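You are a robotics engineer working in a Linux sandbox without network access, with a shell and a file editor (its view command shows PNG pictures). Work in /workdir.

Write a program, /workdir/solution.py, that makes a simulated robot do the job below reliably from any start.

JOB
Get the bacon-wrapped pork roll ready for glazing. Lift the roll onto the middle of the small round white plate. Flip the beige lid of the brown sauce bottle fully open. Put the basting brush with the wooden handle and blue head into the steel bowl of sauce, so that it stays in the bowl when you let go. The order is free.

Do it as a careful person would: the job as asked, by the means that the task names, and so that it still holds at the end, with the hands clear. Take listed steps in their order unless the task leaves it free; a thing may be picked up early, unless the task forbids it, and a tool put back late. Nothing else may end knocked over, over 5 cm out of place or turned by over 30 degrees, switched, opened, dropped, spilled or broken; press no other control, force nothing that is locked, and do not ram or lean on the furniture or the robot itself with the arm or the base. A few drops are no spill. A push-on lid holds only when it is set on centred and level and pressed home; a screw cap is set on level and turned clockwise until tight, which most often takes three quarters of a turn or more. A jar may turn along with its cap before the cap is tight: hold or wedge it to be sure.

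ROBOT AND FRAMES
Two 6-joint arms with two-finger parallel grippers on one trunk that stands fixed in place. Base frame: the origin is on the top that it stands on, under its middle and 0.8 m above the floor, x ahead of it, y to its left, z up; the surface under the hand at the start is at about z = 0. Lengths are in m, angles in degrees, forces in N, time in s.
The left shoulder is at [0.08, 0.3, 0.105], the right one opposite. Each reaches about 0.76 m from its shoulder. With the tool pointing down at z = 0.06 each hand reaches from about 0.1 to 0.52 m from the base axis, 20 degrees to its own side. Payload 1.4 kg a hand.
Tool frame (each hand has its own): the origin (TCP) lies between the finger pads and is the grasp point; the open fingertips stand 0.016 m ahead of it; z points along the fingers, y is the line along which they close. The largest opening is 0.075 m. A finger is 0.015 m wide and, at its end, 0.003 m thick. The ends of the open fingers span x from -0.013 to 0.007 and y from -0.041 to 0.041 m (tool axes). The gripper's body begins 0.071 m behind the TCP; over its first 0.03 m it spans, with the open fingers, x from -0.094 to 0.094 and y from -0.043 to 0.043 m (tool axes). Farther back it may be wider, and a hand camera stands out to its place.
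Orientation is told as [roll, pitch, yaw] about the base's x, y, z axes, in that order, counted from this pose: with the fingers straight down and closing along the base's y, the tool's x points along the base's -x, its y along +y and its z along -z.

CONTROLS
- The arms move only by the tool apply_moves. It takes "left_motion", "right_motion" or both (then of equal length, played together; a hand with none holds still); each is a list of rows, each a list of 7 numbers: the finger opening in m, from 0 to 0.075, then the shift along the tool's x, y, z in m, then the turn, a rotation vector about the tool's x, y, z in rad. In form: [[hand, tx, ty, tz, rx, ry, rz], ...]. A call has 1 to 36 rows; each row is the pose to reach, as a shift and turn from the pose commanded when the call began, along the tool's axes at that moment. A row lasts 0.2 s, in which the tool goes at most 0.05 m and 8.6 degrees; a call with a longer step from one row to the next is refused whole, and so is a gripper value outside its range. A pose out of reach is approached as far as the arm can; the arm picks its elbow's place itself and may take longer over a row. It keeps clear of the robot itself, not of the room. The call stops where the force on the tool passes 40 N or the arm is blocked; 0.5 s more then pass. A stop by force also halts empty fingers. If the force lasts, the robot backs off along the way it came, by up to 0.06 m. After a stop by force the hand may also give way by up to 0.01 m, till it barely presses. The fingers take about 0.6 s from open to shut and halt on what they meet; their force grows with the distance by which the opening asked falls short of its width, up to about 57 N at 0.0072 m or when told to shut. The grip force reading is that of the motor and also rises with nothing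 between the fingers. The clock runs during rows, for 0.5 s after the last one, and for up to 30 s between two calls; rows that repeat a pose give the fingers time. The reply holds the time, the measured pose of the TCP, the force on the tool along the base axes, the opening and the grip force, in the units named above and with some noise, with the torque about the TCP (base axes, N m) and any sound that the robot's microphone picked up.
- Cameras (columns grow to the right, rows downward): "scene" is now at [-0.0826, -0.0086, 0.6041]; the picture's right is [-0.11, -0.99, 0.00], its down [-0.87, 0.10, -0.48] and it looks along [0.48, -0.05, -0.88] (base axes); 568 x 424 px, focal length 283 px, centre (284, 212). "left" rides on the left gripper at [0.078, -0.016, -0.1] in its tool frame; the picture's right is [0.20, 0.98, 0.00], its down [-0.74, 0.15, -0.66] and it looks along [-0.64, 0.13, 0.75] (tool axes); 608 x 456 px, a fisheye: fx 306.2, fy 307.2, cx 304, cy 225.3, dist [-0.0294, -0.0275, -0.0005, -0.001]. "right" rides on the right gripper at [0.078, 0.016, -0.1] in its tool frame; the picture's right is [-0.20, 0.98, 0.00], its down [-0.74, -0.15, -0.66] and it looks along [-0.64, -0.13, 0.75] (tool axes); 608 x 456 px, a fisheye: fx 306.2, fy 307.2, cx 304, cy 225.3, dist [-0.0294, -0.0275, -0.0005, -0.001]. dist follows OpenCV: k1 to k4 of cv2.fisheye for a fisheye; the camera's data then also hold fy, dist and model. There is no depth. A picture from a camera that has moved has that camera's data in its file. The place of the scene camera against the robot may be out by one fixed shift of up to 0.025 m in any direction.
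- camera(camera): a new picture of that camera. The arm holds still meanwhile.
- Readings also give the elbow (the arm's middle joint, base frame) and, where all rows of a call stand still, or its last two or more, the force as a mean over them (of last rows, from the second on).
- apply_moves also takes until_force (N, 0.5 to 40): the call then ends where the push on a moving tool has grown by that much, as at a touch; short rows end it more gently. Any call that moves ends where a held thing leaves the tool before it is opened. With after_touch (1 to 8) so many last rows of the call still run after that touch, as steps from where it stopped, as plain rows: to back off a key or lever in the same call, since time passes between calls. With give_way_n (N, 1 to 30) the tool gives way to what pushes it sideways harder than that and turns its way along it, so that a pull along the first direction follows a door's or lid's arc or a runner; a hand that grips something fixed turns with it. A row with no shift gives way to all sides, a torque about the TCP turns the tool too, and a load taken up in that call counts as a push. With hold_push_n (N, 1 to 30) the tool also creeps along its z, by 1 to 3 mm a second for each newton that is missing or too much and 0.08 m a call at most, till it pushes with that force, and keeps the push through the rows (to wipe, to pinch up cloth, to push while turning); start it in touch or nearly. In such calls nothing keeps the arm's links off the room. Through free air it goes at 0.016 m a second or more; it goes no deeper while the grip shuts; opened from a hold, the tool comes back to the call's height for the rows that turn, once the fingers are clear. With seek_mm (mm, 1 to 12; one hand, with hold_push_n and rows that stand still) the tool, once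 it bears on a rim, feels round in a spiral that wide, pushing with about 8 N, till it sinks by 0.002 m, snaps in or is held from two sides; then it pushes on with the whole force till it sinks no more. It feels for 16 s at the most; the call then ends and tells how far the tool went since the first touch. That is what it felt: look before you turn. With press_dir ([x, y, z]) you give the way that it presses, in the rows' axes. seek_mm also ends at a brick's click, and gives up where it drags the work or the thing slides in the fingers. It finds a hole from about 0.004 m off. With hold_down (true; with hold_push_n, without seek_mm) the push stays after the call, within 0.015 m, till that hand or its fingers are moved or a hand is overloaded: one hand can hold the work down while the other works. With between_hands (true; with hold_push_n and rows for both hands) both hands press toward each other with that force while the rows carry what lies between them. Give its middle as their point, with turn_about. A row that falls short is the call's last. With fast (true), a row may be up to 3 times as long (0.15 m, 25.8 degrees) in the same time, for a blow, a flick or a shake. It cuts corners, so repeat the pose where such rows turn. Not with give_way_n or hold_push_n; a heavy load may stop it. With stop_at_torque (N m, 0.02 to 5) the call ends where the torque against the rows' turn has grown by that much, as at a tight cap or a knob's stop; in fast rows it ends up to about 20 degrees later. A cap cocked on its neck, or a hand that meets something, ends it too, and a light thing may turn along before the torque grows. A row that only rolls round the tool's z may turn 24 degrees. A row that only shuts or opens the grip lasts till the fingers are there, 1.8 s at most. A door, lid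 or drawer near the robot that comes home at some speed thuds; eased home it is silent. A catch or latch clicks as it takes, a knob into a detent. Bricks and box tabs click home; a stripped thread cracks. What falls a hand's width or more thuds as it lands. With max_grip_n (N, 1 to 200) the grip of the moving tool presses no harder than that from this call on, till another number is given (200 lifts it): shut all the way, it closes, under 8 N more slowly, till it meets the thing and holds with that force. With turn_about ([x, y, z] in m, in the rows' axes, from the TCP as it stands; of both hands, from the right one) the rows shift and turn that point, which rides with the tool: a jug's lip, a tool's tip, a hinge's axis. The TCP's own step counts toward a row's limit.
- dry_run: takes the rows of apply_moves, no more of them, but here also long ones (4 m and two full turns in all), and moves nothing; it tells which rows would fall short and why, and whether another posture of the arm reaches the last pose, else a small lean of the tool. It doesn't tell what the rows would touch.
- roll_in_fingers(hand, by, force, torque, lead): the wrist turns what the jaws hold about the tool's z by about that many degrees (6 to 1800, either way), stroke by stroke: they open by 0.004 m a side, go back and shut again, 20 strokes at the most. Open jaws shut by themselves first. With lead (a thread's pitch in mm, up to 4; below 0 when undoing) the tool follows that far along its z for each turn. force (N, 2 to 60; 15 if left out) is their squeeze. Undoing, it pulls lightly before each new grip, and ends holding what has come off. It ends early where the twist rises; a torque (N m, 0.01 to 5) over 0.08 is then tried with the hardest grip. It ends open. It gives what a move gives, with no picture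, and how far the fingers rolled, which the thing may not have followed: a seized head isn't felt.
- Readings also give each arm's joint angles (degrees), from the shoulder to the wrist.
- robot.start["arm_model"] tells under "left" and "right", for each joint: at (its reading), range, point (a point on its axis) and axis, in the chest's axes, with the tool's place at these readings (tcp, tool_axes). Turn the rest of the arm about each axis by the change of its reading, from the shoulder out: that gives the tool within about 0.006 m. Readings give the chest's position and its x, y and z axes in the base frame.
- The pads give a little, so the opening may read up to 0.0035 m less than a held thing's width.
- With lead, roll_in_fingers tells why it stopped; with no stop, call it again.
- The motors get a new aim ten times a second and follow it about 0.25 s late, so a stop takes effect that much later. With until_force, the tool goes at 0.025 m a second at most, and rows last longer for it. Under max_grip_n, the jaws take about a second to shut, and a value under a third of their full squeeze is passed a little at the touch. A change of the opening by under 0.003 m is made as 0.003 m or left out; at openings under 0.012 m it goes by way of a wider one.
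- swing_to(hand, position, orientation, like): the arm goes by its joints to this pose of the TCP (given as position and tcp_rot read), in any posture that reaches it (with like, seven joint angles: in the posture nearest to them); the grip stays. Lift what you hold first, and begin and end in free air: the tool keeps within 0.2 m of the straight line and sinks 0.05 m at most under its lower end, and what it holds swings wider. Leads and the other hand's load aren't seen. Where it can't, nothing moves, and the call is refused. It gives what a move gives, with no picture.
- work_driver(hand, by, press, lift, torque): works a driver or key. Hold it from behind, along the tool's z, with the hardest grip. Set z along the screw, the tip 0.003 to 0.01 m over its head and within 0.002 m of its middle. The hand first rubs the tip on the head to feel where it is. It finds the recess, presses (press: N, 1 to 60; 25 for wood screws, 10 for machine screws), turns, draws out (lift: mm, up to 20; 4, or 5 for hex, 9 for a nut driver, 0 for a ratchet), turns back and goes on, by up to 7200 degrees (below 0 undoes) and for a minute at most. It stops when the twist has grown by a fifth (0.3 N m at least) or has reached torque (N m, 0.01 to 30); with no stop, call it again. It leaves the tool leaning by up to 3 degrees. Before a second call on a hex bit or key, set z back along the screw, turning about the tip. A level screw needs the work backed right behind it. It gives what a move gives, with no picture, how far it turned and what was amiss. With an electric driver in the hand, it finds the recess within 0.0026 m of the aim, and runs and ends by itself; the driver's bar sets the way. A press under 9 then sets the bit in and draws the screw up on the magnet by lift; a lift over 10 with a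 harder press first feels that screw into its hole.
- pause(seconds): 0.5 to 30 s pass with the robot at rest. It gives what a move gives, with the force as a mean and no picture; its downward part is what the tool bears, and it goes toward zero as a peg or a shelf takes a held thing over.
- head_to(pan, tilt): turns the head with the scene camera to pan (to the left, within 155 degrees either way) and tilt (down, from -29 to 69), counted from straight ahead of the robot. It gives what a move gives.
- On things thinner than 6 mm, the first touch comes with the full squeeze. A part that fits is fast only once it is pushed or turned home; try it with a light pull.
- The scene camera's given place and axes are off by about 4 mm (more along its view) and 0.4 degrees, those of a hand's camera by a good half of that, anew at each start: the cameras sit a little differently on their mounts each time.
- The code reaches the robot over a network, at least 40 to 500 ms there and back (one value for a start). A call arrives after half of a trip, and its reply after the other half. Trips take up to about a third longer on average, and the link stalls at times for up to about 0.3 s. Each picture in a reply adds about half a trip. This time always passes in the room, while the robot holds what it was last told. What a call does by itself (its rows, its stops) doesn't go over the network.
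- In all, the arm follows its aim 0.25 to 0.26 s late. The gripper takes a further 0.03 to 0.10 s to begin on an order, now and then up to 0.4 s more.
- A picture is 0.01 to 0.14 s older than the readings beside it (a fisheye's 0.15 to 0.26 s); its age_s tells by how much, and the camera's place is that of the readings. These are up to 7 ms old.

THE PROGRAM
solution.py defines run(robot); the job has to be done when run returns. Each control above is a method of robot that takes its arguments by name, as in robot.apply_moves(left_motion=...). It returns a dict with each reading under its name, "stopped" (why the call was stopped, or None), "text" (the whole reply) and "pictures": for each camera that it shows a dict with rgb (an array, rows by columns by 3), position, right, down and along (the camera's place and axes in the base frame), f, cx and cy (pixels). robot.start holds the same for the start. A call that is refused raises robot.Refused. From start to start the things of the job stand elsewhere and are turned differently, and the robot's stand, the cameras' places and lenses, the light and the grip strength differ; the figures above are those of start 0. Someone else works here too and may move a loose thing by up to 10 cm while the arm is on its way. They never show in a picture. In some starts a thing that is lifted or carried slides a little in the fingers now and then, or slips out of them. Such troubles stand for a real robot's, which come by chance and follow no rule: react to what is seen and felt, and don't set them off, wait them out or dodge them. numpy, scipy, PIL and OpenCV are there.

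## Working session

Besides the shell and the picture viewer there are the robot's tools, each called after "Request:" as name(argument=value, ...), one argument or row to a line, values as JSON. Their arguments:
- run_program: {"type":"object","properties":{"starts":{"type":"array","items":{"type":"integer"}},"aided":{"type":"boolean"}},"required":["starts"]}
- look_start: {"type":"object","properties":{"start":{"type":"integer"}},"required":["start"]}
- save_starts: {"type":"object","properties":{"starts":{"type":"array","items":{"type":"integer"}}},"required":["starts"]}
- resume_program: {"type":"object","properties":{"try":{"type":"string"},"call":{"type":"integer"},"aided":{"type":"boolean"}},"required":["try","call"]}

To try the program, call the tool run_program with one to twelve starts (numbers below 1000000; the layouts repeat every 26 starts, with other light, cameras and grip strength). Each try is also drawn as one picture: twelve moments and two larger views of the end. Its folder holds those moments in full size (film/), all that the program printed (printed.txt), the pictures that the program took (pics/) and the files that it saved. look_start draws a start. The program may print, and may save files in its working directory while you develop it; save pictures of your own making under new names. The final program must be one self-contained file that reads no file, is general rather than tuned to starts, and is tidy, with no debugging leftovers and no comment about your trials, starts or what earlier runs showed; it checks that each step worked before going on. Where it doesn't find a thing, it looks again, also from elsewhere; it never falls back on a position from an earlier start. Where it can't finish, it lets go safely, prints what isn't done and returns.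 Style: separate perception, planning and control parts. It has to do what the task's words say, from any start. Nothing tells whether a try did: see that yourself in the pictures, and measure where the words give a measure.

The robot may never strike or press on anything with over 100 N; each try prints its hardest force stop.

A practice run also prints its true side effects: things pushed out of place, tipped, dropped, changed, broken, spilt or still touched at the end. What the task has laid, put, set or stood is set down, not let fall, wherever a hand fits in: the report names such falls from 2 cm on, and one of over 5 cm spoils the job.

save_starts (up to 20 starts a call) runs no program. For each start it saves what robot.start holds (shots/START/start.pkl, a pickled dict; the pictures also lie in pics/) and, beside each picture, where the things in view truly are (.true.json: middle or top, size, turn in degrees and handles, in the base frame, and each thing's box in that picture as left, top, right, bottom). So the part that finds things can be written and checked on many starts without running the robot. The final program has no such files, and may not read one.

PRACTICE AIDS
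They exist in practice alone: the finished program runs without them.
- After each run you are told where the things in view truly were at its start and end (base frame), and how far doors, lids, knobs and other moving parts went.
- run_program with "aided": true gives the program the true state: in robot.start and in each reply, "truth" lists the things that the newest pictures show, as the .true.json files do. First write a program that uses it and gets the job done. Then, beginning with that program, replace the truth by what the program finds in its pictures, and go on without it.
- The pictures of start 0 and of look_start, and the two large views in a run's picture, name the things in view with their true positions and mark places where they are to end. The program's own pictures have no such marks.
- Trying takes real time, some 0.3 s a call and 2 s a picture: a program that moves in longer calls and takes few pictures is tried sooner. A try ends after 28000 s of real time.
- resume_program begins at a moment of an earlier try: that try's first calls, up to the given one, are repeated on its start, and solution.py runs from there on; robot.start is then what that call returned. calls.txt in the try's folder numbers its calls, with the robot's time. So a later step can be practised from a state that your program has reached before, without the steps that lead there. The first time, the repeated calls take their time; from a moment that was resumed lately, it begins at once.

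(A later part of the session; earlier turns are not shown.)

```bash
cd /workdir && ls && ls dev src && wc -l src/* && cat mk.sh && cat src/1_geometry.py src/2_calibration.py
```

```text
__pycache__
cal
dev
mk.sh
pics
runs
shots
solution.py
src
start0
view
dev:
all.py
ba.py
ba2.py
ba3.py
base.py
cam.py
ctl.py
e1.py
e10.py
e2.py
e3.py
e4.py
e5.py
e6.py
e7.py
e8.py
e9.py
ed.py
lib.py
log.py
mont.py
rec.py
sum.py
t1.py
t10.py
t11.py
t2.py
t3.py
t4.py
t5.py
t6.py
t7.py
t8.py
t9.py
t_cal.py

src:
1_geometry.py
2_calibration.py
3_perception.py
4_control.py
5_planning.py
6_jobs.py
  248 src/1_geometry.py
  188 src/2_calibration.py
  708 src/3_perception.py
  171 src/4_control.py
  380 src/5_planning.py
  346 src/6_jobs.py
 2041 total
#!/bin/sh
cd /workdir; cat "$@" > solution.py; python3 -m py_compile solution.py && echo built
"""Roll onto the plate, brush into the sauce bowl, sauce lid flipped open.

Parts: geometry, calibration, perception, control, planning, the three jobs.
Poses are (position, rotation matrix) in the base frame; m, N and degrees.
"""
from collections import namedtuple
from copy import copy
from itertools import permutations, product

import cv2
import numpy as np
from scipy import ndimage
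from scipy.optimize import least_squares
from scipy.spatial import cKDTree
from scipy.spatial.distance import cdist
from scipy.spatial.transform import Rotation

HANDS = ("left", "right")
UP = np.array([0.0, 0.0, 1.0])
TOOL_DOWN = np.diag([-1.0, 1.0, -1.0])
FULL_OPENING = 0.075
TIP_AHEAD = 0.016
# Sections through a finger in the tool frame: z, least x, greatest x, thickness.
FINGER_SECTIONS = [(0.0165, -0.003, 0.006, 0.0025), (0.0, -0.013, 0.0075, 0.006),
                   (-0.02, -0.026, 0.0075, 0.016), (-0.035, -0.04, 0.0075, 0.024),
                   (-0.045, -0.06, 0.0075, 0.028), (-0.052, -0.096, 0.0075, 0.028),
                   (-0.066, -0.096, 0.0075, 0.028)]


class Trouble(Exception):
    """A step cannot be carried on as planned."""


# ---------------------------------------------------------------------------
# Geometry
# ---------------------------------------------------------------------------

def unit(v):
    v = np.asarray(v, float)
    return v / np.maximum(np.linalg.norm(v, axis=-1, keepdims=True), 1e-12)


def turn(axis, degrees):
    return cv2.Rodrigues(unit(axis) * np.radians(degrees))[0]


def angle_between(rot_a, rot_b):
    return np.degrees(np.arccos(np.clip((np.trace(rot_a.T @ rot_b) - 1) / 2, -1, 1)))


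def wrap(degrees, period=360.0):
    return (degrees + period / 2) % period - period / 2


def heading(v):
    return np.degrees(np.arctan2(v[1], v[0]))


def level(degrees):
    """The horizontal unit vector with that heading."""
    return np.array([np.cos(np.radians(degrees)), np.sin(np.radians(degrees)), 0.0])


def at_height(p, z):
    return np.array([p[0], p[1], z], float)


def flat_distance(a, b):
    return float(np.hypot(a[0] - b[0], a[1] - b[1]))


def pointing(azimuth, dip, spin=0.0):
    """Tool rotation with the fingers toward `azimuth` and `dip` below the horizontal."""
    return turn(UP, azimuth) @ turn([0, 1, 0], dip - 90) @ TOOL_DOWN @ turn(UP, spin)


def compose(outer, inner):
    return outer[0] + outer[1] @ inner[0], outer[1] @ inner[1]


def invert(pose):
    return -pose[1].T @ pose[0], pose[1].T


def moved(pose, by):
    return pose[0] + by, pose[1]


def backed(pose, distance):
    """The tool pose drawn back along its fingers."""
    return moved(pose, -distance * pose[1][:, 2])


def circle(centre, radius, count):
    a = np.linspace(0, 2 * np.pi, count, endpoint=False)
    return np.asarray(centre) + radius * np.c_[np.cos(a), np.sin(a), np.zeros(count)]


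def straight(start, end, step, degrees):
    """Evenly spaced poses after `start` up to `end`."""
    spin = Rotation.from_matrix(start[1].T @ end[1]).as_rotvec()
    count = max(np.linalg.norm(end[0] - start[0]) / step,
                np.degrees(np.linalg.norm(spin)) / degrees)
    count = max(1, int(np.ceil(count)))
    return [(start[0] + (end[0] - start[0]) * k / count,
             start[1] @ cv2.Rodrigues(spin * k / count)[0]) for k in range(1, count + 1)]


def beads(start, end, radius, count):
    """Spheres along a line, as rows of x, y, z, radius."""
    return np.c_[np.linspace(start, end, count), np.full(count, radius)]


def placed(spheres, pose):
    return np.c_[pose[0] + spheres[:, :3] @ pose[1].T, spheres[:, 3]]


def sphere_gap(a, b):
    return float((cdist(a[:, :3], b[:, :3]) - a[:, 3:] - b[:, 3]).min())


def column_gap(spheres, tops, radius):
    """Distance from spheres to upright cylinders, given by the middles of their tops."""
    tops = np.atleast_2d(tops)
    out = cdist(spheres[:, :2], tops[:, :2]) - radius
    above = spheres[:, 2:3] - tops[:, 2]
    distance = np.hypot(np.maximum(out, 0), np.maximum(above, 0)) + np.minimum(np.maximum(out, above), 0)
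    return float((distance - spheres[:, 3:]).min(initial=1.0))


def hidden(eye, points, spheres):
    """Which points lie behind one of the spheres, seen from `eye`."""
    rays, centres = points - eye, spheres[:, :3] - eye
    share = np.clip(rays @ centres.T / (rays ** 2).sum(1, keepdims=True), 0, 1)
    return (np.linalg.norm(share[..., None] * rays[:, None] - centres, axis=-1) < spheres[:, 3]).any(1)


class Chain:
    """Kinematics of one arm."""

    JOINTS = [0, 1, 3, 4, 5, 6]

    def __init__(self, start, hand):
        model = start["arm_model"][hand]
        chest = np.array(start["chest position"])
        axes = np.array(start["chest axes"]).T
        self.reference = np.array(model["at"])[self.JOINTS]
        self.low, self.high = np.array(model["range"])[self.JOINTS].T
        self.points = np.array(model["point"])[self.JOINTS] @ axes.T + chest
        self.axes = unit(np.array(model["axis"])[self.JOINTS] @ axes.T)
        self.tcp = axes @ model["tcp"] + chest
        self.tool = Rotation.from_matrix(axes @ np.array(model["tool_axes"]).T).as_matrix()

    def links(self, q):
        """The tool's pose, and a point on each joint's axis with that axis."""
        rot, shift = np.eye(3), np.zeros(3)
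        points, axes = [], []
        for point, axis, angle in zip(self.points, self.axes, np.radians(q - self.reference)):
            points.append(rot @ point + shift)
            axes.append(rot @ axis)
            step = cv2.Rodrigues(axis * angle)[0]
            shift = shift + rot @ (point - step @ point)
            rot = rot @ step
        return rot @ self.tcp + shift, rot @ self.tool, np.array(points), np.array(axes)

    def forward(self, q):
        return self.links(q)[:2]

    def inverse(self, pose, q):
        """The joint angles nearest to `q` that give `pose`, limits aside; None if out of reach."""
        for _ in range(40):
            p, rot, points, axes = self.links(q)
            error = np.r_[pose[0] - p, 0.2 * cv2.Rodrigues(pose[1] @ rot.T)[0].ravel()]
            if np.linalg.norm(error) < 5e-5:
                return q
            jac = np.vstack([np.cross(axes, p - points).T, 0.2 * axes.T])
            step = np.degrees(np.linalg.solve(jac.T @ jac + 2e-5 * np.eye(6), jac.T @ error))
            q = q + step * min(1.0, 20 / np.abs(step).max())
        return None

    def slack(self, q):
        """Degrees to the nearest joint limit."""
        return float(np.min(np.minimum(q - self.low, self.high - q)))


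class View:
    """A picture with its camera's model and pose."""

    def __init__(self, picture, camera="scene", pose=None):
        self.camera = camera
        self.rgb = np.asarray(picture["rgb"])
        self.focal = np.array([picture["f"], picture.get("fy", picture["f"])], float)
        self.centre = np.array([picture["cx"], picture["cy"]]) - 0.5
        self.dist = picture["dist"] if picture.get("model") == "fisheye" else None
        axes = np.column_stack([picture["right"], picture["down"], picture["along"]])
        told = np.array(picture["position"], float), Rotation.from_matrix(axes).as_matrix()
        self.position, self.rot = told if pose is None else pose
        self.grey = np.full(3, 90.0)
        self.maps = {}
        self.usable = np.ones(self.rgb.shape[:2], bool)
        if self.dist is not None:
            rows, cols = np.indices(self.usable.shape)
            self.usable = np.hypot(cols - self.centre[0], rows - self.centre[1]) < 0.96 * self.focal[0]

    def _bend(self, theta):
        k, t = self.dist, theta * theta
        return theta * (1 + t * (k[0] + t * (k[1] + t * (k[2] + t * k[3]))))

    def pixels_of_local(self, p):
        if self.dist is None:
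            return p[..., :2] / np.maximum(p[..., 2:], 1e-4) * self.focal + self.centre
        r = np.maximum(np.hypot(p[..., 0], p[..., 1]), 1e-9)
        theta = np.arctan2(r, p[..., 2])
        bent = np.where(theta < 1.4, self._bend(theta), 4.0)
        return p[..., :2] * (bent / r)[..., None] * self.focal + self.centre

    def local_rays(self, pixels):
        m = (np.asarray(pixels, float) - self.centre) / self.focal
        if self.dist is None:
            return unit(np.concatenate([m, np.ones_like(m[..., :1])], -1))
        r = np.maximum(np.linalg.norm(m, axis=-1, keepdims=True), 1e-9)
        table = np.linspace(0, 1.4, 700)
        theta = np.interp(r, self._bend(table), table)
        return np.concatenate([m * np.sin(theta) / r, np.cos(theta)], -1)

    def pixels(self, points):
        return self.pixels_of_local((np.asarray(points, float) - self.position) @ self.rot)

    def scale(self, point):
        """Pixels per metre at that point."""
        return self.focal[0] / np.linalg.norm(point - self.position)

    def sees(self, pixels):
        col, row = np.moveaxis(np.round(np.clip(pixels, -9, 9999)).astype(int), -1, 0)
        height, width = self.usable.shape
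        inside = (col >= 1) & (col < width - 1) & (row >= 1) & (row < height - 1)
        return inside & self.usable[np.clip(row, 0, height - 1), np.clip(col, 0, width - 1)]

    def without(self, spheres):
        """The same view, less what these spheres cover."""
        covered = np.zeros(self.usable.shape, np.uint8)
        for sphere in spheres[(spheres[:, :3] - self.position) @ self.rot[:, 2] > 0.03]:
            col, row = np.round(self.pixels(sphere[:3])).astype(int).tolist()
            cv2.circle(covered, (col, row), int(2 + 1.25 * sphere[3] * self.scale(sphere[:3])), 1, -1)
        view = copy(self)
        view.usable = self.usable & (covered == 0)
        return view


# ---------------------------------------------------------------------------
# Calibration: joint offsets and camera mounts, from the hands' own pictures
# ---------------------------------------------------------------------------

VISIBLE_TIP = np.array([0.0046, 0.0391, 0.016])
MATCHES_PER_PAIR = 40


def read_pose(reply, hand):
    rot = Rotation.from_euler("xyz", reply[hand + "_tcp_rot"], degrees=True).as_matrix()
    return np.array(reply[hand + "_position"], float), rot @ TOOL_DOWN


class HandModel:
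    """Where a hand and its camera truly are, given the motor readings."""

    SPREAD = np.array([1.2, 1.2, 1.2, 3, 2, 4, 0.004, 0.004, 0.004, 0.3, 0.3, 0.3])

    def __init__(self, start, hand):
        self.hand = hand
        self.chain = Chain(start, hand)
        self.lens = View(start["pictures"][hand])
        p, rot = read_pose(start, hand)
        self.told_mount = rot.T @ (self.lens.position - p), rot.T @ self.lens.rot
        self.errors = np.zeros(12)

    @property
    def offsets(self):
        return self.errors[:6]

    def motor_angles(self, reply):
        q = np.array(reply[self.hand + "_joint angles"])[Chain.JOINTS]
        finer = self.chain.inverse(read_pose(reply, self.hand), q)
        return q if finer is None or np.abs(finer - q).max() > 1 else finer

    def tool_pose(self, q):
        return self.chain.forward(q + self.offsets)

    def mount(self):
        return (self.told_mount[0] + self.errors[6:9],
                self.told_mount[1] @ cv2.Rodrigues(np.radians(self.errors[9:]))[0])

    def camera_pose(self, q):
        (p, rot), (place, axes) = self.tool_pose(q), self.mount()
        return p + rot @ place, rot @ axes

    def pixels_of_tool(self, points):
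        place, axes = self.mount()
        return self.lens.pixels_of_local((np.asarray(points) - place) @ axes)

    def tip_pixels(self):
        return self.pixels_of_tool([VISIBLE_TIP * [1, -1, 1], VISIBLE_TIP])

    def gripper_mask(self, opening):
        """Pixels that the hand's own fingers and body cover."""
        mask = np.zeros(self.lens.usable.shape, np.uint8)
        for side in (-1, 1):
            rings = [np.array([[x, side * (y + opening / 2), z] for x in (back, front)
                               for y in (-0.0008, thick + 0.0008)])
                     for z, back, front, thick in FINGER_SECTIONS[:-1]]
            for pair in zip(rings, rings[1:]):
                corners = np.round(self.pixels_of_tool(np.vstack(pair))).astype(np.int32)
                cv2.fillConvexPoly(mask, cv2.convexHull(corners), 1)
        mask[int(self.pixels_of_tool([-0.09, 0, -0.05])[1]):] = 1
        return mask.astype(bool)


def find_fingertips(greys, expected):
    """Pixels of the two open fingertips: what stays dark in all of a hand's pictures."""
    stack = np.percentile(greys, 80, axis=0).astype(np.float32)
    tips = []
    for (col, row), lean in zip(np.round(expected).astype(int), (0.25, -0.25)):
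        corner = np.array([col - 30, row - 25])
        patch = stack[corner[1]:corner[1] + 65, corner[0]:corner[0] + 60]
        patch = cv2.resize(patch, None, fx=4, fy=4, interpolation=cv2.INTER_CUBIC)
        dark = np.percentile(patch[-100:], 6)
        bright = np.percentile(patch[:60], 25)
        labels, count = ndimage.label(patch < (dark + bright) / 2)
        if count == 0 or bright < 1.3 * dark:
            return None
        rows, cols = np.nonzero(labels == np.argmax(np.bincount(labels.ravel())[1:]) + 1)
        reach = lean * cols - rows
        end = reach > reach.max() - 6
        tips.append(corner + (np.array([cols[end].mean(), rows[end].mean()]) + 0.5) / 4 - 0.5)
    tips = np.array(tips)
    return tips if np.abs(tips - expected).max() < 20 else None


class Calibration:
    """Fits both hand models to features seen from several postures."""

    def __init__(self, models):
        self.models = models
        self.sift = cv2.SIFT_create(1200, contrastThreshold=0.015)
        self.shots = []
        self.matches = []
        self.pairs = []

    def add(self, q, view):
        grey = cv2.cvtColor(view.rgb, cv2.COLOR_RGB2GRAY)
        keys, codes = self.sift.detectAndCompute(grey, view.usable.astype(np.uint8))
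        if len(keys) < 30:
            return
        rays = view.local_rays(np.array([key.pt for key in keys]) - 0.25)
        for index, other in enumerate(self.shots):
            ours, theirs, ratio = np.array([(best.queryIdx, best.trainIdx, best.distance / (second.distance + 1))
                                            for best, second in cv2.BFMatcher().knnMatch(codes, other["codes"], 2)]).T
            a, b = rays[ours.astype(int)], other["rays"][theirs.astype(int)]
            self.matches.append((len(self.shots), index, a[ratio < 0.8], b[ratio < 0.8]))
            a, b = self._consistent(a[ratio < 0.72], b[ratio < 0.72])
            if len(a):
                self.pairs.append((len(self.shots), index, a, b))
        self.shots.append({"hand": view.camera, "q": q, "grey": grey, "rays": rays, "codes": codes})

    @staticmethod
    def _consistent(a, b):
        """Some of the matched rays that agree on one motion of the camera."""
        if len(a) < 20:
            return [], []
        _, inliers = cv2.findEssentialMat(a[:, :2] / a[:, 2:], b[:, :2] / b[:, 2:], np.eye(3),
                                          cv2.RANSAC, 0.999, 0.004)
        if inliers is None or inliers.sum() < 16:
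            return [], []
        keep = np.flatnonzero(inliers)
        keep = keep[np.unique(np.linspace(0, len(keep) - 1, MATCHES_PER_PAIR).astype(int))]
        return a[keep], b[keep]

    def _camera_poses(self):
        return [self.models[shot["hand"]].camera_pose(shot["q"]) for shot in self.shots]

    def solve(self):
        """Updates the models; returns the median misfit in pixels."""
        if len(self.pairs) < 8:
            return np.inf
        first = np.concatenate([[pair[0]] * len(pair[2]) for pair in self.pairs])
        second = np.concatenate([[pair[1]] * len(pair[2]) for pair in self.pairs])
        rays_a = np.vstack([pair[2] for pair in self.pairs])
        rays_b = np.vstack([pair[3] for pair in self.pairs])
        tips = {}
        for hand, model in self.models.items():
            greys = [shot["grey"] for shot in self.shots if shot["hand"] == hand]
            found = find_fingertips(greys, model.tip_pixels()) if len(greys) > 3 else None
            if found is not None:
                tips[hand] = found

        def misfit(x):
            for model, errors in zip(self.models.values(), x.reshape(-1, 12)):
                model.errors = errors * model.SPREAD
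            places, rots = (np.array(part) for part in zip(*self._camera_poses()))
            a = np.einsum("nij,nj->ni", rots[first], rays_a)
            b = np.einsum("nij,nj->ni", rots[second], rays_b)
            base = places[second] - places[first]
            normal_a, normal_b = np.cross(base, a), np.cross(base, b)
            scale = np.sqrt((normal_a ** 2 + normal_b ** 2).sum(1) + 1e-12)
            return self.models["left"].lens.focal[0] * (normal_a * b).sum(1) / scale

        def residuals(x, softness):
            off = misfit(x)
            robust = np.sign(off) * softness * np.sqrt(np.log1p((off / softness) ** 2))
            anchors = [8 * (self.models[hand].tip_pixels() - seen).ravel()
                       for hand, seen in tips.items()]
            return np.concatenate([robust, 3 * x, *anchors])

        x = np.concatenate([model.errors / model.SPREAD for model in self.models.values()])
        for softness in (6.0, 1.0):
            x = least_squares(residuals, x, args=(softness,), max_nfev=15, ftol=1e-4).x
        return float(np.median(np.abs(misfit(x))))

    def landmarks(self):
        """Points in the room on which at least three pairs of pictures agree."""
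        poses = self._camera_poses()
        found = [np.zeros((0, 4))]
        for number, (first, second, rays_a, rays_b) in enumerate(self.matches):
            (from_a, rot_a), (from_b, rot_b) = poses[first], poses[second]
            a, b = rays_a @ rot_a.T, rays_b @ rot_b.T
            normal = np.cross(a, b)
            parallax = (normal ** 2).sum(1) + 1e-12
            range_a = (np.cross(from_b - from_a, b) * normal).sum(1) / parallax
            range_b = (np.cross(from_b - from_a, a) * normal).sum(1) / parallax
            on_a, on_b = from_a + a * range_a[:, None], from_b + b * range_b[:, None]
            good = ((np.linalg.norm(on_a - on_b, axis=1) < 0.003) & (parallax > 0.015)
                    & (np.minimum(range_a, range_b) > 0.08))
            found.append(np.c_[on_a[good], np.full(good.sum(), number)])
        found = np.vstack(found)
        groups = cKDTree(found[:, :3]).query_ball_point(found[:, :3], 0.008)
        return found[np.array([len(set(found[group, 3])) >= 3 for group in groups], bool), :3]
```

```bash
cd /workdir && cat src/3_perception.py
```

```text
# ---------------------------------------------------------------------------
# Perception: colours, outlines and the five things
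# ---------------------------------------------------------------------------

# A colour is a set of boxes over the three tones, see `tones`.
WHITE = (((0.55, 1.6), (-0.04, 0.03), (-0.09, 0.01)),)
BEIGE = (((-0.4, 1.0), (0.07, 0.14), (0.15, 0.3)), ((0.65, 1.3), (0.02, 0.12), (0.08, 0.2)))
BROWN = (((-1.6, -0.45), (0.25, 0.65), (-0.02, 0.22)),)
TEAL = (((-1.2, -0.2), (-0.7, -0.15), (-0.25, 0.0)),)
WOOD = (((-0.3, 0.9), (0.17, 0.31), (0.24, 0.4)),)
BLUE = (((-0.9, 0.7), (-0.35, -0.12), (-0.6, -0.32)),)
SAUCE = (((-1.7, -0.3), (0.3, 1.2), (-0.02, 0.55)), ((-0.5, 0.05), (0.15, 0.4), (-0.08, 0.1)),
         ((-0.3, 0.55), (0.06, 0.16), (-0.13, -0.02)))
MEAT = (((-1.1, 0.4), (0.3, 0.75), (0.04, 0.42)), ((-0.7, 0.5), (0.18, 0.3), (0.19, 0.28)))
FAT = (((0.0, 0.65), (0.15, 0.3), (0.06, 0.2)),)
CRUST = (((-1.0, 0.05), (0.32, 0.55), (0.24, 0.5)),)

MARK_SHARE = 0.5
WORKSPACE = np.array([0.38, 0.0]), np.array([0.27, 0.56])
NEARBY = np.array([0.17, 0.17])


def table_colour(views):
    """The commonest near-grey colour on the table in one camera's pictures."""
    spots = np.mgrid[0.1:0.5:0.005, -0.4:0.4:0.005, 0:1].reshape(3, -1).T
    colours = []
    for view in views:
        pixels = view.pixels(spots)
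        col, row = np.round(pixels[view.sees(pixels)]).astype(int).T
        colours.append(cv2.blur(view.rgb, (5, 5))[row, col])
    colours = np.vstack(colours) + 3.0
    colours = colours[(colours.min(1) > 30) & (colours.max(1) < 200)]
    chroma = -np.diff(np.log(colours))
    middle = np.zeros(2)
    for reach in (0.25, 0.12, 0.06, 0.06):
        near = np.linalg.norm(chroma - middle, axis=1) < reach
        if not near.any():
            return np.full(3, 90.0)
        middle = np.median(chroma[near], axis=0)
    return np.exp(np.log(colours[near]).mean(0))


def tones(view):
    """Per pixel, against the table's colour: log brightness, log red/green, log green/blue."""
    if "tones" not in view.maps:
        smooth = cv2.GaussianBlur(view.rgb.astype(np.float32), (0, 0), 0.8)
        r, g, b = np.moveaxis(np.log((smooth + 3) / view.grey), -1, 0)
        view.maps["tones"] = np.dstack([(r + g + b) / 3, r - g, g - b]).astype(np.float32)
    return view.maps["tones"]


def likeness(view, colour):
    """From 0 to 1 per pixel: how well it fits the colour."""
    if colour not in view.maps:
        best = 0.0
        for box in colour:
            low, high = np.float32(box).T
            outside = np.maximum(np.maximum(low - tones(view), tones(view) - high), 0)
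            outside /= np.float32([0.15, 0.035, 0.035])
            best = np.maximum(best, np.exp(-0.5 * np.einsum("ijk,ijk->ij", outside, outside)))
        view.maps[colour] = best
    return view.maps[colour]


def sample(image, pixels):
    flat = np.asarray(pixels, np.float32).reshape(-1, pixels.shape[-2], 2)
    values = cv2.remap(image, flat[..., 0], flat[..., 1], cv2.INTER_LINEAR,
                       borderMode=cv2.BORDER_REPLICATE)
    return values.reshape(pixels.shape[:-1] + image.shape[2:])


class Overhead:
    """Pictures laid out on level planes and averaged, for a coarse search."""

    CELL = 0.003

    def __init__(self, views, centre, half):
        self.views = views
        self.spots = np.stack(np.meshgrid(*(np.arange(c - h, c + h, self.CELL)
                                            for c, h in zip(centre, half))), -1)
        self.planes = {}

    def _average(self, z, layer):
        if z not in self.planes:
            points = np.dstack([self.spots, np.full(self.spots.shape[:2], z)])
            pixels = [np.float32(view.pixels(points)) for view in self.views]
            self.planes[z] = [(view, at, view.sees(at)) for view, at in zip(self.views, pixels)]
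        total = sum(np.atleast_3d(layer(view, at)) * seen[..., None]
                    for view, at, seen in self.planes[z])
        count = sum(seen for _, _, seen in self.planes[z]) + 0.2
        return np.float32(total / count[..., None])

    def colour(self, colour, z):
        return self._average(z, lambda view, at: sample(likeness(view, colour), at))[..., 0]

    def _offsets(self, reach):
        steps = self.CELL * np.arange(-int(reach / self.CELL) - 1, int(reach / self.CELL) + 2)
        return np.meshgrid(steps, steps)

    @staticmethod
    def _mean(layer, kernel):
        return cv2.filter2D(layer, -1, np.float32(kernel / np.abs(kernel).sum()),
                            borderType=cv2.BORDER_CONSTANT)

    def ring(self, layer, inner, outer):
        radius = np.hypot(*self._offsets(outer))
        return self._mean(layer, (radius >= inner) & (radius <= outer))

    def strip(self, layer, direction, start, end, inner, outer):
        """The mean from `start` to `end` along a heading, from `inner` to `outer` on both sides."""
        x, y = self._offsets(np.hypot(max(abs(start), abs(end)), outer))
        c, s, _ = level(direction)
        along, across = c * x + s * y, np.abs(c * y - s * x)
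        return self._mean(layer, (along >= start) & (along <= end) & (across >= inner) & (across <= outer))

    def roundness(self, z, radius):
        """How far edges follow a level circle round each spot."""
        def directions(view, at):
            flat = sample(tones(view), at)
            gx, gy = cv2.Sobel(flat, -1, 1, 0), cv2.Sobel(flat, -1, 0, 1)
            strength = (gx * gx + gy * gy).sum(-1, keepdims=True) + 0.15
            return np.dstack([(gx * gx - gy * gy).sum(-1), (2 * gx * gy).sum(-1)]) / strength

        edges = self._average(z, directions)
        x, y = self._offsets(radius + 0.009)
        band = np.exp(-0.5 * ((np.hypot(x, y) - radius) / 0.003) ** 2)
        twice = 2 * np.arctan2(y, x)
        return np.maximum(self._mean(edges[..., 0], band * np.cos(twice))
                          + self._mean(edges[..., 1], band * np.sin(twice)), 0)

    def peaks(self, scores, count=3):
        """The best spots, well apart, in a stack of score maps: (x, y, index of the map)."""
        scores = np.array(scores)
        best, found = scores.max(0), []
        least = 0.35 * best.max()
        while len(found) < count and best.max() > max(least, 1e-3):
            row, col = np.unravel_index(best.argmax(), best.shape)
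            found.append((*self.spots[row, col], scores[:, row, col].argmax()))
            best[np.linalg.norm(self.spots - self.spots[row, col], axis=-1) < 0.035] = 0
        return found


def outward(loop):
    along = unit(np.roll(loop, -1, 0) - np.roll(loop, 1, 0))
    normals = np.c_[along[:, 1], -along[:, 0]]
    return normals * np.sign(((loop - loop.mean(0)) * normals).sum())


def edge_offsets(view, colour, pixels, normals, reach):
    """Along each outward normal: where a colour ends at an edge, and whether it does."""
    steps = np.arange(-reach - 3.5, reach + 3.6, 0.5)
    where = pixels[:, None] + normals[:, None] * steps[:, None]
    values = sample(tones(view), where)
    change = np.linalg.norm(values[:, 8:-6] - values[:, 6:-8], axis=-1)
    score = np.sqrt(change) * (1 - 0.4 * (steps[7:-7] / reach) ** 2)
    if colour:
        like = ndimage.uniform_filter1d(sample(likeness(view, colour), where), 5)
        score *= like[:, 2:-12] * (1 - 0.8 * like[:, 12:-2])
    score = score[:, 1:-1] * (change[:, 1:-1] >= np.maximum(change[:, :-2], change[:, 2:]))
    index, best = np.arange(len(score)), score.argmax(1)
    before, peak, after = (change[index, best + k] for k in range(3))
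    fine = np.clip(0.5 * (before - after) / np.minimum(before - 2 * peak + after, -1e-6), -1, 1)
    return steps[best + 8] + 0.5 * fine, score[index, best] > (0.09 if colour else 0.2)


def damped(misses, softness):
    """Residuals whose squares grow only slowly beyond `softness`, so that outliers weigh little."""
    return np.sign(misses) * np.sqrt(np.log1p((misses / softness) ** 2))


def cylinder_outline(view, start, end, radius, arc=16, side=12):
    """The silhouette of a cylinder, as a loop of points."""
    axis = unit(end - start)
    beyond = (view.position - start) @ axis
    toward = view.position - start - beyond * axis
    half = np.arccos(min(1.0, radius / max(np.linalg.norm(toward), 1e-6)))
    near, far = np.linspace(-half, half, arc), -np.linspace(half, 2 * np.pi - half, arc)
    first = far if beyond < 0 else near
    last = far if beyond > np.linalg.norm(end - start) else near
    between = np.linspace(0, 1, side + 2)[1:-1]
    a = np.r_[first, np.full(side, half), last[::-1], np.full(side, -half)][:, None]
    share = np.r_[np.zeros(arc), between, np.ones(arc), between[::-1]][:, None]
    return start + share * (end - start) + radius * (np.cos(a) * unit(toward)
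                                                     + np.sin(a) * np.cross(axis, unit(toward)))


class Thing:
    """Something to be found. Its `state` begins with x, y and z of its reference point."""

    name = ""
    spread = ()       # how far each number of the state may stray from a guess
    tolerance = 0.0015  # how far the real outline may lie from the modelled one
    enough = 0.55     # share of the outline that has to be seen for a find
    HEIGHT = 0.0
    SHAPE = None      # spheres in its own frame, for keeping it in view and keeping clear of it

    def __init__(self):
        self.state = None
        self.views = []

    @property
    def place(self):
        return self.state[:3]

    def guesses(self, overhead):
        raise NotImplementedError

    def loops(self, view, state):
        """The outline in that view: loops of points, each with the colour inside or None."""
        raise NotImplementedError

    def marks(self, view, state):
        """Groups of points inside the outline, each with the colour that it has to show."""
        return []

    def _coloured(self, view, state):
        shares = [1.0]
        for points, colour in self.marks(view, state):
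            pixels = view.pixels(points)
            seen = view.sees(pixels)
            if np.sum(seen) > 2:
                shares.append(sample(likeness(view, colour), pixels)[seen].mean() / MARK_SHARE)
        return min(shares)

    def _points(self, view, state):
        return view.pixels(np.vstack([loop for loop, _ in self.loops(view, state)]))

    def _edges(self, view, state, reach):
        """Edge pixels near the outline, the outline's normals, which were found, which are in view."""
        reach = float(np.clip(reach * view.scale(state[:3]), 2.5, 40))
        parts = []
        for loop, colour in self.loops(view, state):
            pixels = view.pixels(loop)
            normals = outward(pixels)
            offsets, found = edge_offsets(view, colour, pixels, normals, reach)
            hits = pixels + normals * offsets[:, None]
            seen = view.sees(pixels) & view.sees(hits + 3 * normals) & view.sees(hits - 3 * normals)
            parts.append((hits, normals, found & seen, seen))
        return [np.concatenate(column) for column in zip(*parts)]

    def fit(self, views, guess, spread=None):
        """Moves the outline onto the pictures' edges: the state and the share that fits.

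        The rows of `spread` are the ways in which the state may stray from the guess.
        """
        guess = np.asarray(guess, float)
        spread = np.diag(self.spread) if spread is None else spread
        shown = [view.sees(self._points(view, guess)).mean() for view in views]
        worth = [share ** 2 * view.scale(guess[:3]) for share, view in zip(shown, views)]
        views = [views[k] for k in np.argsort(worth)[::-1][:5] if shown[k] > 0.25]
        if not views:
            return guess, 0.0
        shift = np.zeros(len(spread))
        slack = [0.7 + self.tolerance * view.scale(guess[:3]) for view in views]
        for reach in (0.012, 0.008, 0.004, 0.002):
            edges = [self._edges(view, guess + shift @ spread, reach + self.tolerance) for view in views]
            if sum(found.sum() for _, _, found, _ in edges) < 12:
                return guess, 0.0

            def misses(trial):
                return np.concatenate([
                    ((self._points(view, guess + trial @ spread) - hits) * normals).sum(1)[found] / give
                    for view, give, (hits, normals, found, _) in zip(views, slack, edges)])

            softness = max(0.6, 0.3 * reach / self.tolerance)
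            shift = least_squares(lambda trial: np.r_[damped(misses(trial), softness), 0.5 * trial],
                                  shift, max_nfev=12, ftol=1e-3).x
        seen = max(sum(seen.sum() for *_, seen in edges), 0.4 * len(edges[0][0]))
        state = guess + shift @ spread
        coloured = np.mean([self._coloured(view, state) for view in views])
        return state, float(coloured * (np.abs(misses(shift)) < 1).sum() / seen)

    def detect(self, views, centre=WORKSPACE[0], half=WORKSPACE[1]):
        """The best fitting state in that area and its support."""
        guesses = self.guesses(Overhead(views, centre, half))
        if self.state is not None:
            guesses.insert(0, self.state)
        return max((self.fit(views, guess) for guess in guesses), key=lambda fit: fit[1], default=(None, 0.0))

    def adopt(self, state, views=()):
        self.state = np.array(state, float)
        self.views = list(views)

    def observe(self, view):
        """Follows the thing in a new picture; False where that does not show it."""
        state, support = self.detect([view], self.place[:2], NEARBY)
        if support < self.enough:
            return False
        views = [other for other in self.views if other.camera == view.camera][-1:] + [view]
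        if len(views) > 1:
            joint, _ = self.fit(views, state)
            if min(self.fit([each], joint, np.zeros((1, len(joint))))[1] for each in views) > 0.75 * support:
                state = joint
        self.adopt(state, [view])
        return True

    def observe_held(self, view):
        """Follows the thing as it slides in the fingers; False where that changes nothing."""
        state, support = self.fit([view], self.state)
        if support < self.enough:
            state, support = self.detect([view], self.place[:2], NEARBY / 2)
        if support >= self.enough:
            self.adopt(state)
        return support >= self.enough

    def observe_from_afar(self, view):
        """As `observe`, all over the table; a known place is kept unless the picture gainsays it."""
        state, support = None, 0.0
        if self.state is not None:
            if view.sees(self._points(view, self.state)).mean() < 0.4:
                return False
            state, support = self.fit([view], self.state)
        if support < 0.75:
            state, support = self.detect([view])
        if support < self.enough:
            return False
        if self.state is None or (np.linalg.norm(view.pixels(state[:3]) - view.pixels(self.place))
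                                  > 0.015 * view.scale(self.place)):
< truncated lines 321-404 >
...HAPE = beads([-0.03, 0, 0], [0.03, 0, 0], 0.027, 5)
    spread = (0.02, 0.02, 0.012, 20)
    tolerance = 0.0035

    def __init__(self, plate):
        super().__init__()
        self.plate = plate

    def pose(self):
        return self.place, turn(UP, self.state[3])

    def adopt(self, state, views=()):
        """Its two ends look alike, so the heading is kept near the earlier one."""
        earlier = state[3] if self.state is None else self.state[3]
        super().adopt([*state[:3], earlier + wrap(state[3] - earlier, 180)], views)

    def state_at(self, pose):
        return np.r_[pose[0], heading(pose[1][:, 0])]

    def observe_held(self, view):
        """Between the jaws it can only slide along or sink, and too little shows to measure finely."""
        ways = np.array([[*(0.015 * level(self.state[3])), 0], [0, 0, 0.004, 0]])
        state, support = self.fit([view], self.state, ways)
        slid = support >= self.enough and flat_distance(state, self.place) > 0.008
        if slid:
            self.adopt(state)
        return slid

    def guesses(self, overhead):
        cases = [(z, direction) for z in (0.028, 0.045) for direction in range(0, 180, 15)]
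        layers = {z: (overhead.colour(MEAT, z), overhead.colour(CRUST, z + 0.6 * self.RADIUS))
                  for z, _ in cases[::12]}
        scores = []
        for z, direction in cases:
            meat, crust = layers[z]
            half, radius = self.LENGTH / 2, self.RADIUS
            body = overhead.strip(meat, direction, -half, half, 0, 0.9 * radius)
            around = overhead.strip(meat, direction, -half, half, 1.5 * radius, 2.2 * radius)
            ends = overhead.ring(meat, 1.35 * half, 1.7 * half)
            top = overhead.strip(crust, direction, -0.7 * half, 0.7 * half, 0, 0.6 * radius)
            scores.append((body - 0.6 * (around + ends)) * (0.1 + top))
        return [(x, y, *cases[k]) for x, y, k in overhead.peaks(scores)]

    def loops(self, view, state):
        """Its pale fat stands out only against the plate."""
        half = level(state[3]) * self.LENGTH / 2
        plated = self.plate.state is not None and flat_distance(state, self.plate.place) < 0.06
        return [(cylinder_outline(view, state[:3] - half, state[:3] + half, self.RADIUS, 14, 20),
                 MEAT + FAT if plated else MEAT)]

    def marks(self, view, state):
        along, across = level(state[3]), level(state[3] + 90)
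        return [(np.array([state[:3] + s * along + w * across + 0.02 * UP
                           for s in np.linspace(-0.03, 0.03, 9) for w in (-0.01, 0, 0.01)]), CRUST + MEAT[:1])]


class Brush(Thing):
    """State: its middle, then heading and slope of the way from the handle to the head."""

    name = "brush"
    HALF_LENGTH, FERRULE, HEAD_HALF_WIDTH, HALF_THICKNESS = 0.103, 0.046, 0.0185, 0.0045
    HANDLE = ((-0.103, -0.101, -0.097, -0.09, -0.05, -0.02, 0.0, 0.02, 0.046),
              (0.001, 0.0076, 0.009, 0.0087, 0.008, 0.0081, 0.0086, 0.0099, 0.0127))
    SHAPE = np.vstack([beads([-0.097, 0, 0], [0.04, 0, 0], 0.008, 10)]
                      + [beads([0.052, y, 0], [0.098, y, 0], 0.007, 4) for y in (-0.012, 0.012)])
    spread = (0.02, 0.02, 0.015, 15, 12)

    def pose(self):
        return self.place, self.axes(self.state)

    def state_at(self, pose):
        along = pose[1][:, 0]
        return np.r_[pose[0], heading(along), np.degrees(np.arcsin(along[2]))]

    def least_height(self, state):
        return self.HALF_THICKNESS + self.HALF_LENGTH * abs(np.sin(np.radians(state[4])))

    @property
    def tip(self):
        return self.place + self.HALF_LENGTH * self.axes(self.state)[:, 0]

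    @staticmethod
    def axes(state):
        """Columns: toward the head, across, and the normal of its flat side."""
        return turn(UP, state[3]) @ turn([0, 1, 0], -state[4])

    def guesses(self, overhead):
        # Heights of the ferrule's edge and slopes: flat, propped up, in the bowl, leaning on it.
        stances = ((0.006, 0), (0.03, 10), (0.036, -28), (0.065, 25))
        cases, scores = [], []
        for z, slope in stances:
            rise, run = np.sin(np.radians(slope)), np.cos(np.radians(slope))
            blue = overhead.colour(BLUE, z + 0.008 * rise)
            woods = [(s, overhead.colour(WOOD, round(z + s * rise, 3))) for s in (-0.025, -0.075)]
            for direction in range(0, 360, 10):
                head = overhead.strip(blue, direction, 0.002, 0.018, 0, 0.014)
                handle = sum(overhead.strip(wood, direction, (s - 0.024) * run, (s + 0.024) * run, 0, 0.007)
                             for s, wood in woods)
                cases.append((z, direction, slope))
                scores.append(head * handle)
        found = [(x, y, *cases[k]) for x, y, k in overhead.peaks(scores)]
        return [(*(state[:3] - self.FERRULE * self.axes(state)[:, 0]), *state[3:])
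                for state in np.array(found)]

    def loops(self, view, state):
        s = np.r_[self.HANDLE[0][:3], np.linspace(-0.09, self.FERRULE - 0.003, 22)]
        side = np.c_[s, np.interp(s, *self.HANDLE)]
        across = np.linspace(1, -1, 7)
        handle = np.vstack([side, np.c_[np.full(5, self.FERRULE), 0.012 * across[1:-1]], side[::-1] * [1, -1]])
        side = np.c_[np.linspace(self.FERRULE + 0.003, self.HALF_LENGTH - 0.003, 7), np.full(7, self.HEAD_HALF_WIDTH)]
        head = np.vstack([side, np.c_[np.full(7, self.HALF_LENGTH), 0.015 * across], side[::-1] * [1, -1],
                          np.c_[np.full(7, self.FERRULE), -0.015 * across]])
        axes = self.axes(state)
        loops = []
        for flat, colour in ((handle, WOOD), (head, BLUE)):
            # Where its side wall shows, the lower edge is the silhouette; elsewhere the upper one.
            sight = unit((view.position - state[:3]) @ axes - np.c_[flat, np.zeros(len(flat))])
            facing = np.tanh(4 * (outward(flat) * sight[:, :2]).sum(1)) * np.sign(sight[:, 2])
            depth = np.where(np.isclose(flat[:, 0], self.FERRULE), -np.sign(sight[:, 2]), facing)
            loops.append((state[:3] + np.c_[flat, -0.4 * self.HALF_THICKNESS * depth] @ axes.T, colour))
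        return loops

    def marks(self, view, state):
        def line(start, end):
            return state[:3] + np.linspace(start, end, 10)[:, None] * self.axes(state)[:, 0]

        return [(line(-0.08, 0.035), WOOD), (line(self.FERRULE + 0.003, self.FERRULE + 0.014), BLUE)]


class Bottle(Thing):
    """State: the middle of the seam under its lid."""

    name = "bottle"
    RADIUS, HEIGHT = 0.03, 0.187
    CAP_RADIUS, CAP_HEIGHT, LID_HEIGHT, TAB_HEIGHT = 0.021, 0.018, 0.007, 0.0055
    PROFILE = ((-0.165, -0.055, -0.045, -0.035, -0.025, -0.019),
               (0.03, 0.03, 0.029, 0.0265, 0.0225, 0.019))
    SHAPE = beads([0, 0, -0.16], [0, 0, -0.01], 0.03, 7)
    spread = (0.02, 0.02, 0.004)

    def __init__(self):
        super().__init__()
        self.tab = 0.0    # heading from the cap's middle to the lid's tab
        self.angle = 0.0  # how far the lid is open

    def adopt(self, state, views=()):
        """It shifts a little while it is worked on, so earlier views are not kept."""
        super().adopt(state)

    def gap(self, spheres):
        return min(column_gap(spheres, self.place - 0.02 * UP, self.RADIUS),
                   column_gap(spheres, self.place, self.CAP_RADIUS),
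                   sphere_gap(spheres, self.lid_spheres(self.angle)))

    def guesses(self, overhead):
        beige = overhead.colour(BEIGE, self.HEIGHT - 0.005)
        cap = overhead.ring(beige, 0, 0.7 * self.CAP_RADIUS) - 0.7 * overhead.ring(beige, 0.03, 0.04)
        shoulder = overhead.ring(overhead.colour(BROWN, self.HEIGHT - 0.06), 0, 0.7 * self.RADIUS)
        return [(x, y, self.HEIGHT) for x, y, _ in overhead.peaks([cap * shoulder])]

    def loops(self, view, state):
        toward = view.position - state[:3]
        z = np.linspace(-0.15, -0.022, 20)
        radius = np.interp(z, *self.PROFILE)
        flare = np.gradient(radius, z) * (toward[2] - z)
        half = np.arccos(np.clip((radius + flare) / np.hypot(*toward[:2]), -1, 1))
        body = np.c_[np.r_[half, -half[::-1]], np.r_[radius, radius[::-1]], np.r_[z, z[::-1]]]
        half = np.arccos(min(1.0, self.CAP_RADIUS / np.hypot(*toward[:2])))
        z = np.linspace(-self.CAP_HEIGHT, 0, 10)[1:]
        cap = np.c_[np.r_[np.full(9, half), np.arcsin(np.linspace(0.95, -0.95, 22)) * half / (np.pi / 2), np.full(9, -half)],
                    np.full(40, self.CAP_RADIUS), np.r_[z[::-1], np.full(22, -self.CAP_HEIGHT), z]]
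        loops = []
        for (a, r, z), colour in ((body.T, BROWN + BEIGE + TEAL), (cap.T, BEIGE)):
            a = a + np.arctan2(toward[1], toward[0])
            loops.append((state[:3] + np.c_[r * np.cos(a), r * np.sin(a), z], colour))
        return loops

    def marks(self, view, state):
        facing = heading(view.position - state[:3])
        arc = np.array([level(facing + off) for off in range(-40, 41, 10)])
        return [(state[:3] + self.CAP_RADIUS * arc - 0.009 * UP, BEIGE),
                (state[:3] + 0.027 * arc - 0.038 * UP, BROWN)]

    def tab_scores(self, view):
        """Per degree of heading: is there a patch beside the shut lid that is lit like its top?"""
        seam, support = self.fit([view], self.place, np.diag((0.01, 0.01, 0.004)))
        if support < self.enough:
            return np.zeros(360)
        top = seam + self.LID_HEIGHT * UP
        shade = np.median(sample(tones(view), view.pixels(circle(top, 0.012, 12))), axis=0)
        patch = np.mgrid[0.0225:0.026:0.0015, -0.006:0.007:0.002, 0:1].reshape(3, -1).T
        points = np.array([seam + self.TAB_HEIGHT * UP + patch @ turn(UP, h).T for h in range(360)])
        pixels = view.pixels(points)
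        unlike = (sample(tones(view), pixels) - shade) / (0.12, 0.05, 0.05)
        sight = view.position - points
        crossing = points + sight * (self.LID_HEIGHT - self.TAB_HEIGHT) / np.maximum(sight[..., 2:], 1e-3)
        visible = view.sees(pixels) & (np.linalg.norm(crossing - top, axis=-1) > self.CAP_RADIUS + 0.001)
        like = (np.exp(-0.5 * (unlike ** 2).sum(-1)) * visible).sum(1) / (visible.sum(1) + 1)
        return visible.mean(1) * (like - np.maximum(np.roll(like, 45), np.roll(like, -45)))

    def find_tab(self, views):
        """Sets the heading of the shut lid's tab; False where the pictures leave it in doubt."""
        scores = ndimage.gaussian_filter1d(sum(self.tab_scores(view) for view in views), 4, mode="wrap")
        best = scores.argmax()
        rival = scores[np.abs(wrap(np.arange(360) - best)) > 35].max()
        if scores[best] < max(0.25, 2 * rival):
            return False
        self.tab = float(best)
        return True

    def lid_pose(self, angle):
        """At the hinge. Columns: toward the tab, along the hinge, out of the lid's top."""
        return self.place - self.CAP_RADIUS * level(self.tab), turn(UP, self.tab) @ turn([0, 1, 0], -angle)

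    def lid_spheres(self, angle):
        disc = np.vstack([circle([self.CAP_RADIUS, 0, 0.003], 0.015, 8), [0.043, 0, 0.003]])
        return placed(np.c_[disc, np.full(9, 0.007)], self.lid_pose(angle))

    def _lid_support(self, view, angle):
        hinge, axes = self.lid_pose(angle)
        middle = hinge + self.CAP_RADIUS * axes[:, 0]
        outline = cylinder_outline(view, middle, middle + self.LID_HEIGHT * axes[:, 2], self.CAP_RADIUS, 24, 2)
        pixels = view.pixels(outline)
        reach = max(2.5, 0.003 * view.scale(middle))
        offsets, found = edge_offsets(view, BEIGE, pixels, outward(pixels), reach)
        seen = view.sees(pixels)
        return (found * seen * np.exp(-(2 * offsets / reach) ** 2)).sum() / max(seen.sum(), 25)

    def find_lid(self, view):
        """Sets how far the lid is open; False where the picture does not show the lid."""
        angles = np.arange(0, 171, 2)
        scores = [self._lid_support(view, angle) for angle in angles]
        if max(scores) < 0.35:
            return False
        self.angle = float(angles[np.argmax(scores)])
        return True


class World:
    """What is known of the table: the five things, and points on whatever else stands there."""

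    def __init__(self):
        self.plate, self.bowl, self.brush, self.bottle = Plate(), Bowl(), Brush(), Bottle()
        self.roll = Roll(self.plate)
        self.things = self.plate, self.bowl, self.roll, self.brush, self.bottle
        self.clutter = np.zeros((0, 3))

    def known(self):
        return [thing for thing in self.things if thing.state is not None]

    def set_clutter(self, points, robot_spheres):
        points = points[(points[:, 2] > 0.035) & (points[:, 2] < 0.4) & (np.abs(points[:, :2]).max(1) < 0.8)]
        _, first = np.unique(np.round(points / 0.015), axis=0, return_index=True)
        spots = np.c_[points[first], np.zeros(len(first))][:, None]
        self.clutter = np.array([spot[0, :3] for spot in spots if sphere_gap(spot, robot_spheres) > 0.03
                                 and all(thing.gap(spot) > 0.025 for thing in self.known())]).reshape(-1, 3)


def past_load(arm, view):
    """The hand's view, less what it holds."""
    if arm.load is None:
        return view
    return view.without(placed(arm.load.thing.SHAPE, compose(arm.pose, arm.load.pose)))


class Eyes:
    """Turns pictures into views, with each camera's calibrated pose and white balance."""

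    def __init__(self, rig):
        self.rig = rig
        self.greys = {}
        self.scene_shift = np.zeros(3)

    def hand(self, arm):
        view = View(self.rig.picture(arm.hand), arm.hand, arm.model.camera_pose(arm.angles))
        view.usable &= ~arm.model.gripper_mask(arm.opening)
        view.grey = self.greys.get(arm.hand, view.grey)
        return view

    def scene(self):
        view = View(self.rig.picture("scene"))
        view.position = view.position + self.scene_shift
        if "scene" not in self.greys:
            self.balance([view])
        view.grey = self.greys["scene"]
        return view

    def balance(self, views):
        """Takes one camera's white balance from these views of it."""
        self.greys[views[0].camera] = table_colour(views)
        for view in views:
            view.grey, view.maps = self.greys[view.camera], {}

    def align_scene(self, view, things):
        """Shifts the scene camera so that it sees the things where the hands do."""
        matrix, vector = 0.01 * np.eye(3), np.zeros(3)
        for thing in things:
            state, support = thing.detect([view], thing.place[:2], NEARBY / 2)
            if support >= thing.enough and flat_distance(state, thing.place) < 0.045:
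                ray = unit(state[:3] - view.position)
                across = np.eye(3) - np.outer(ray, ray)
                matrix += across
                vector += across @ (thing.place - view.position)
        self.scene_shift = self.scene_shift + np.linalg.solve(matrix, vector)
```

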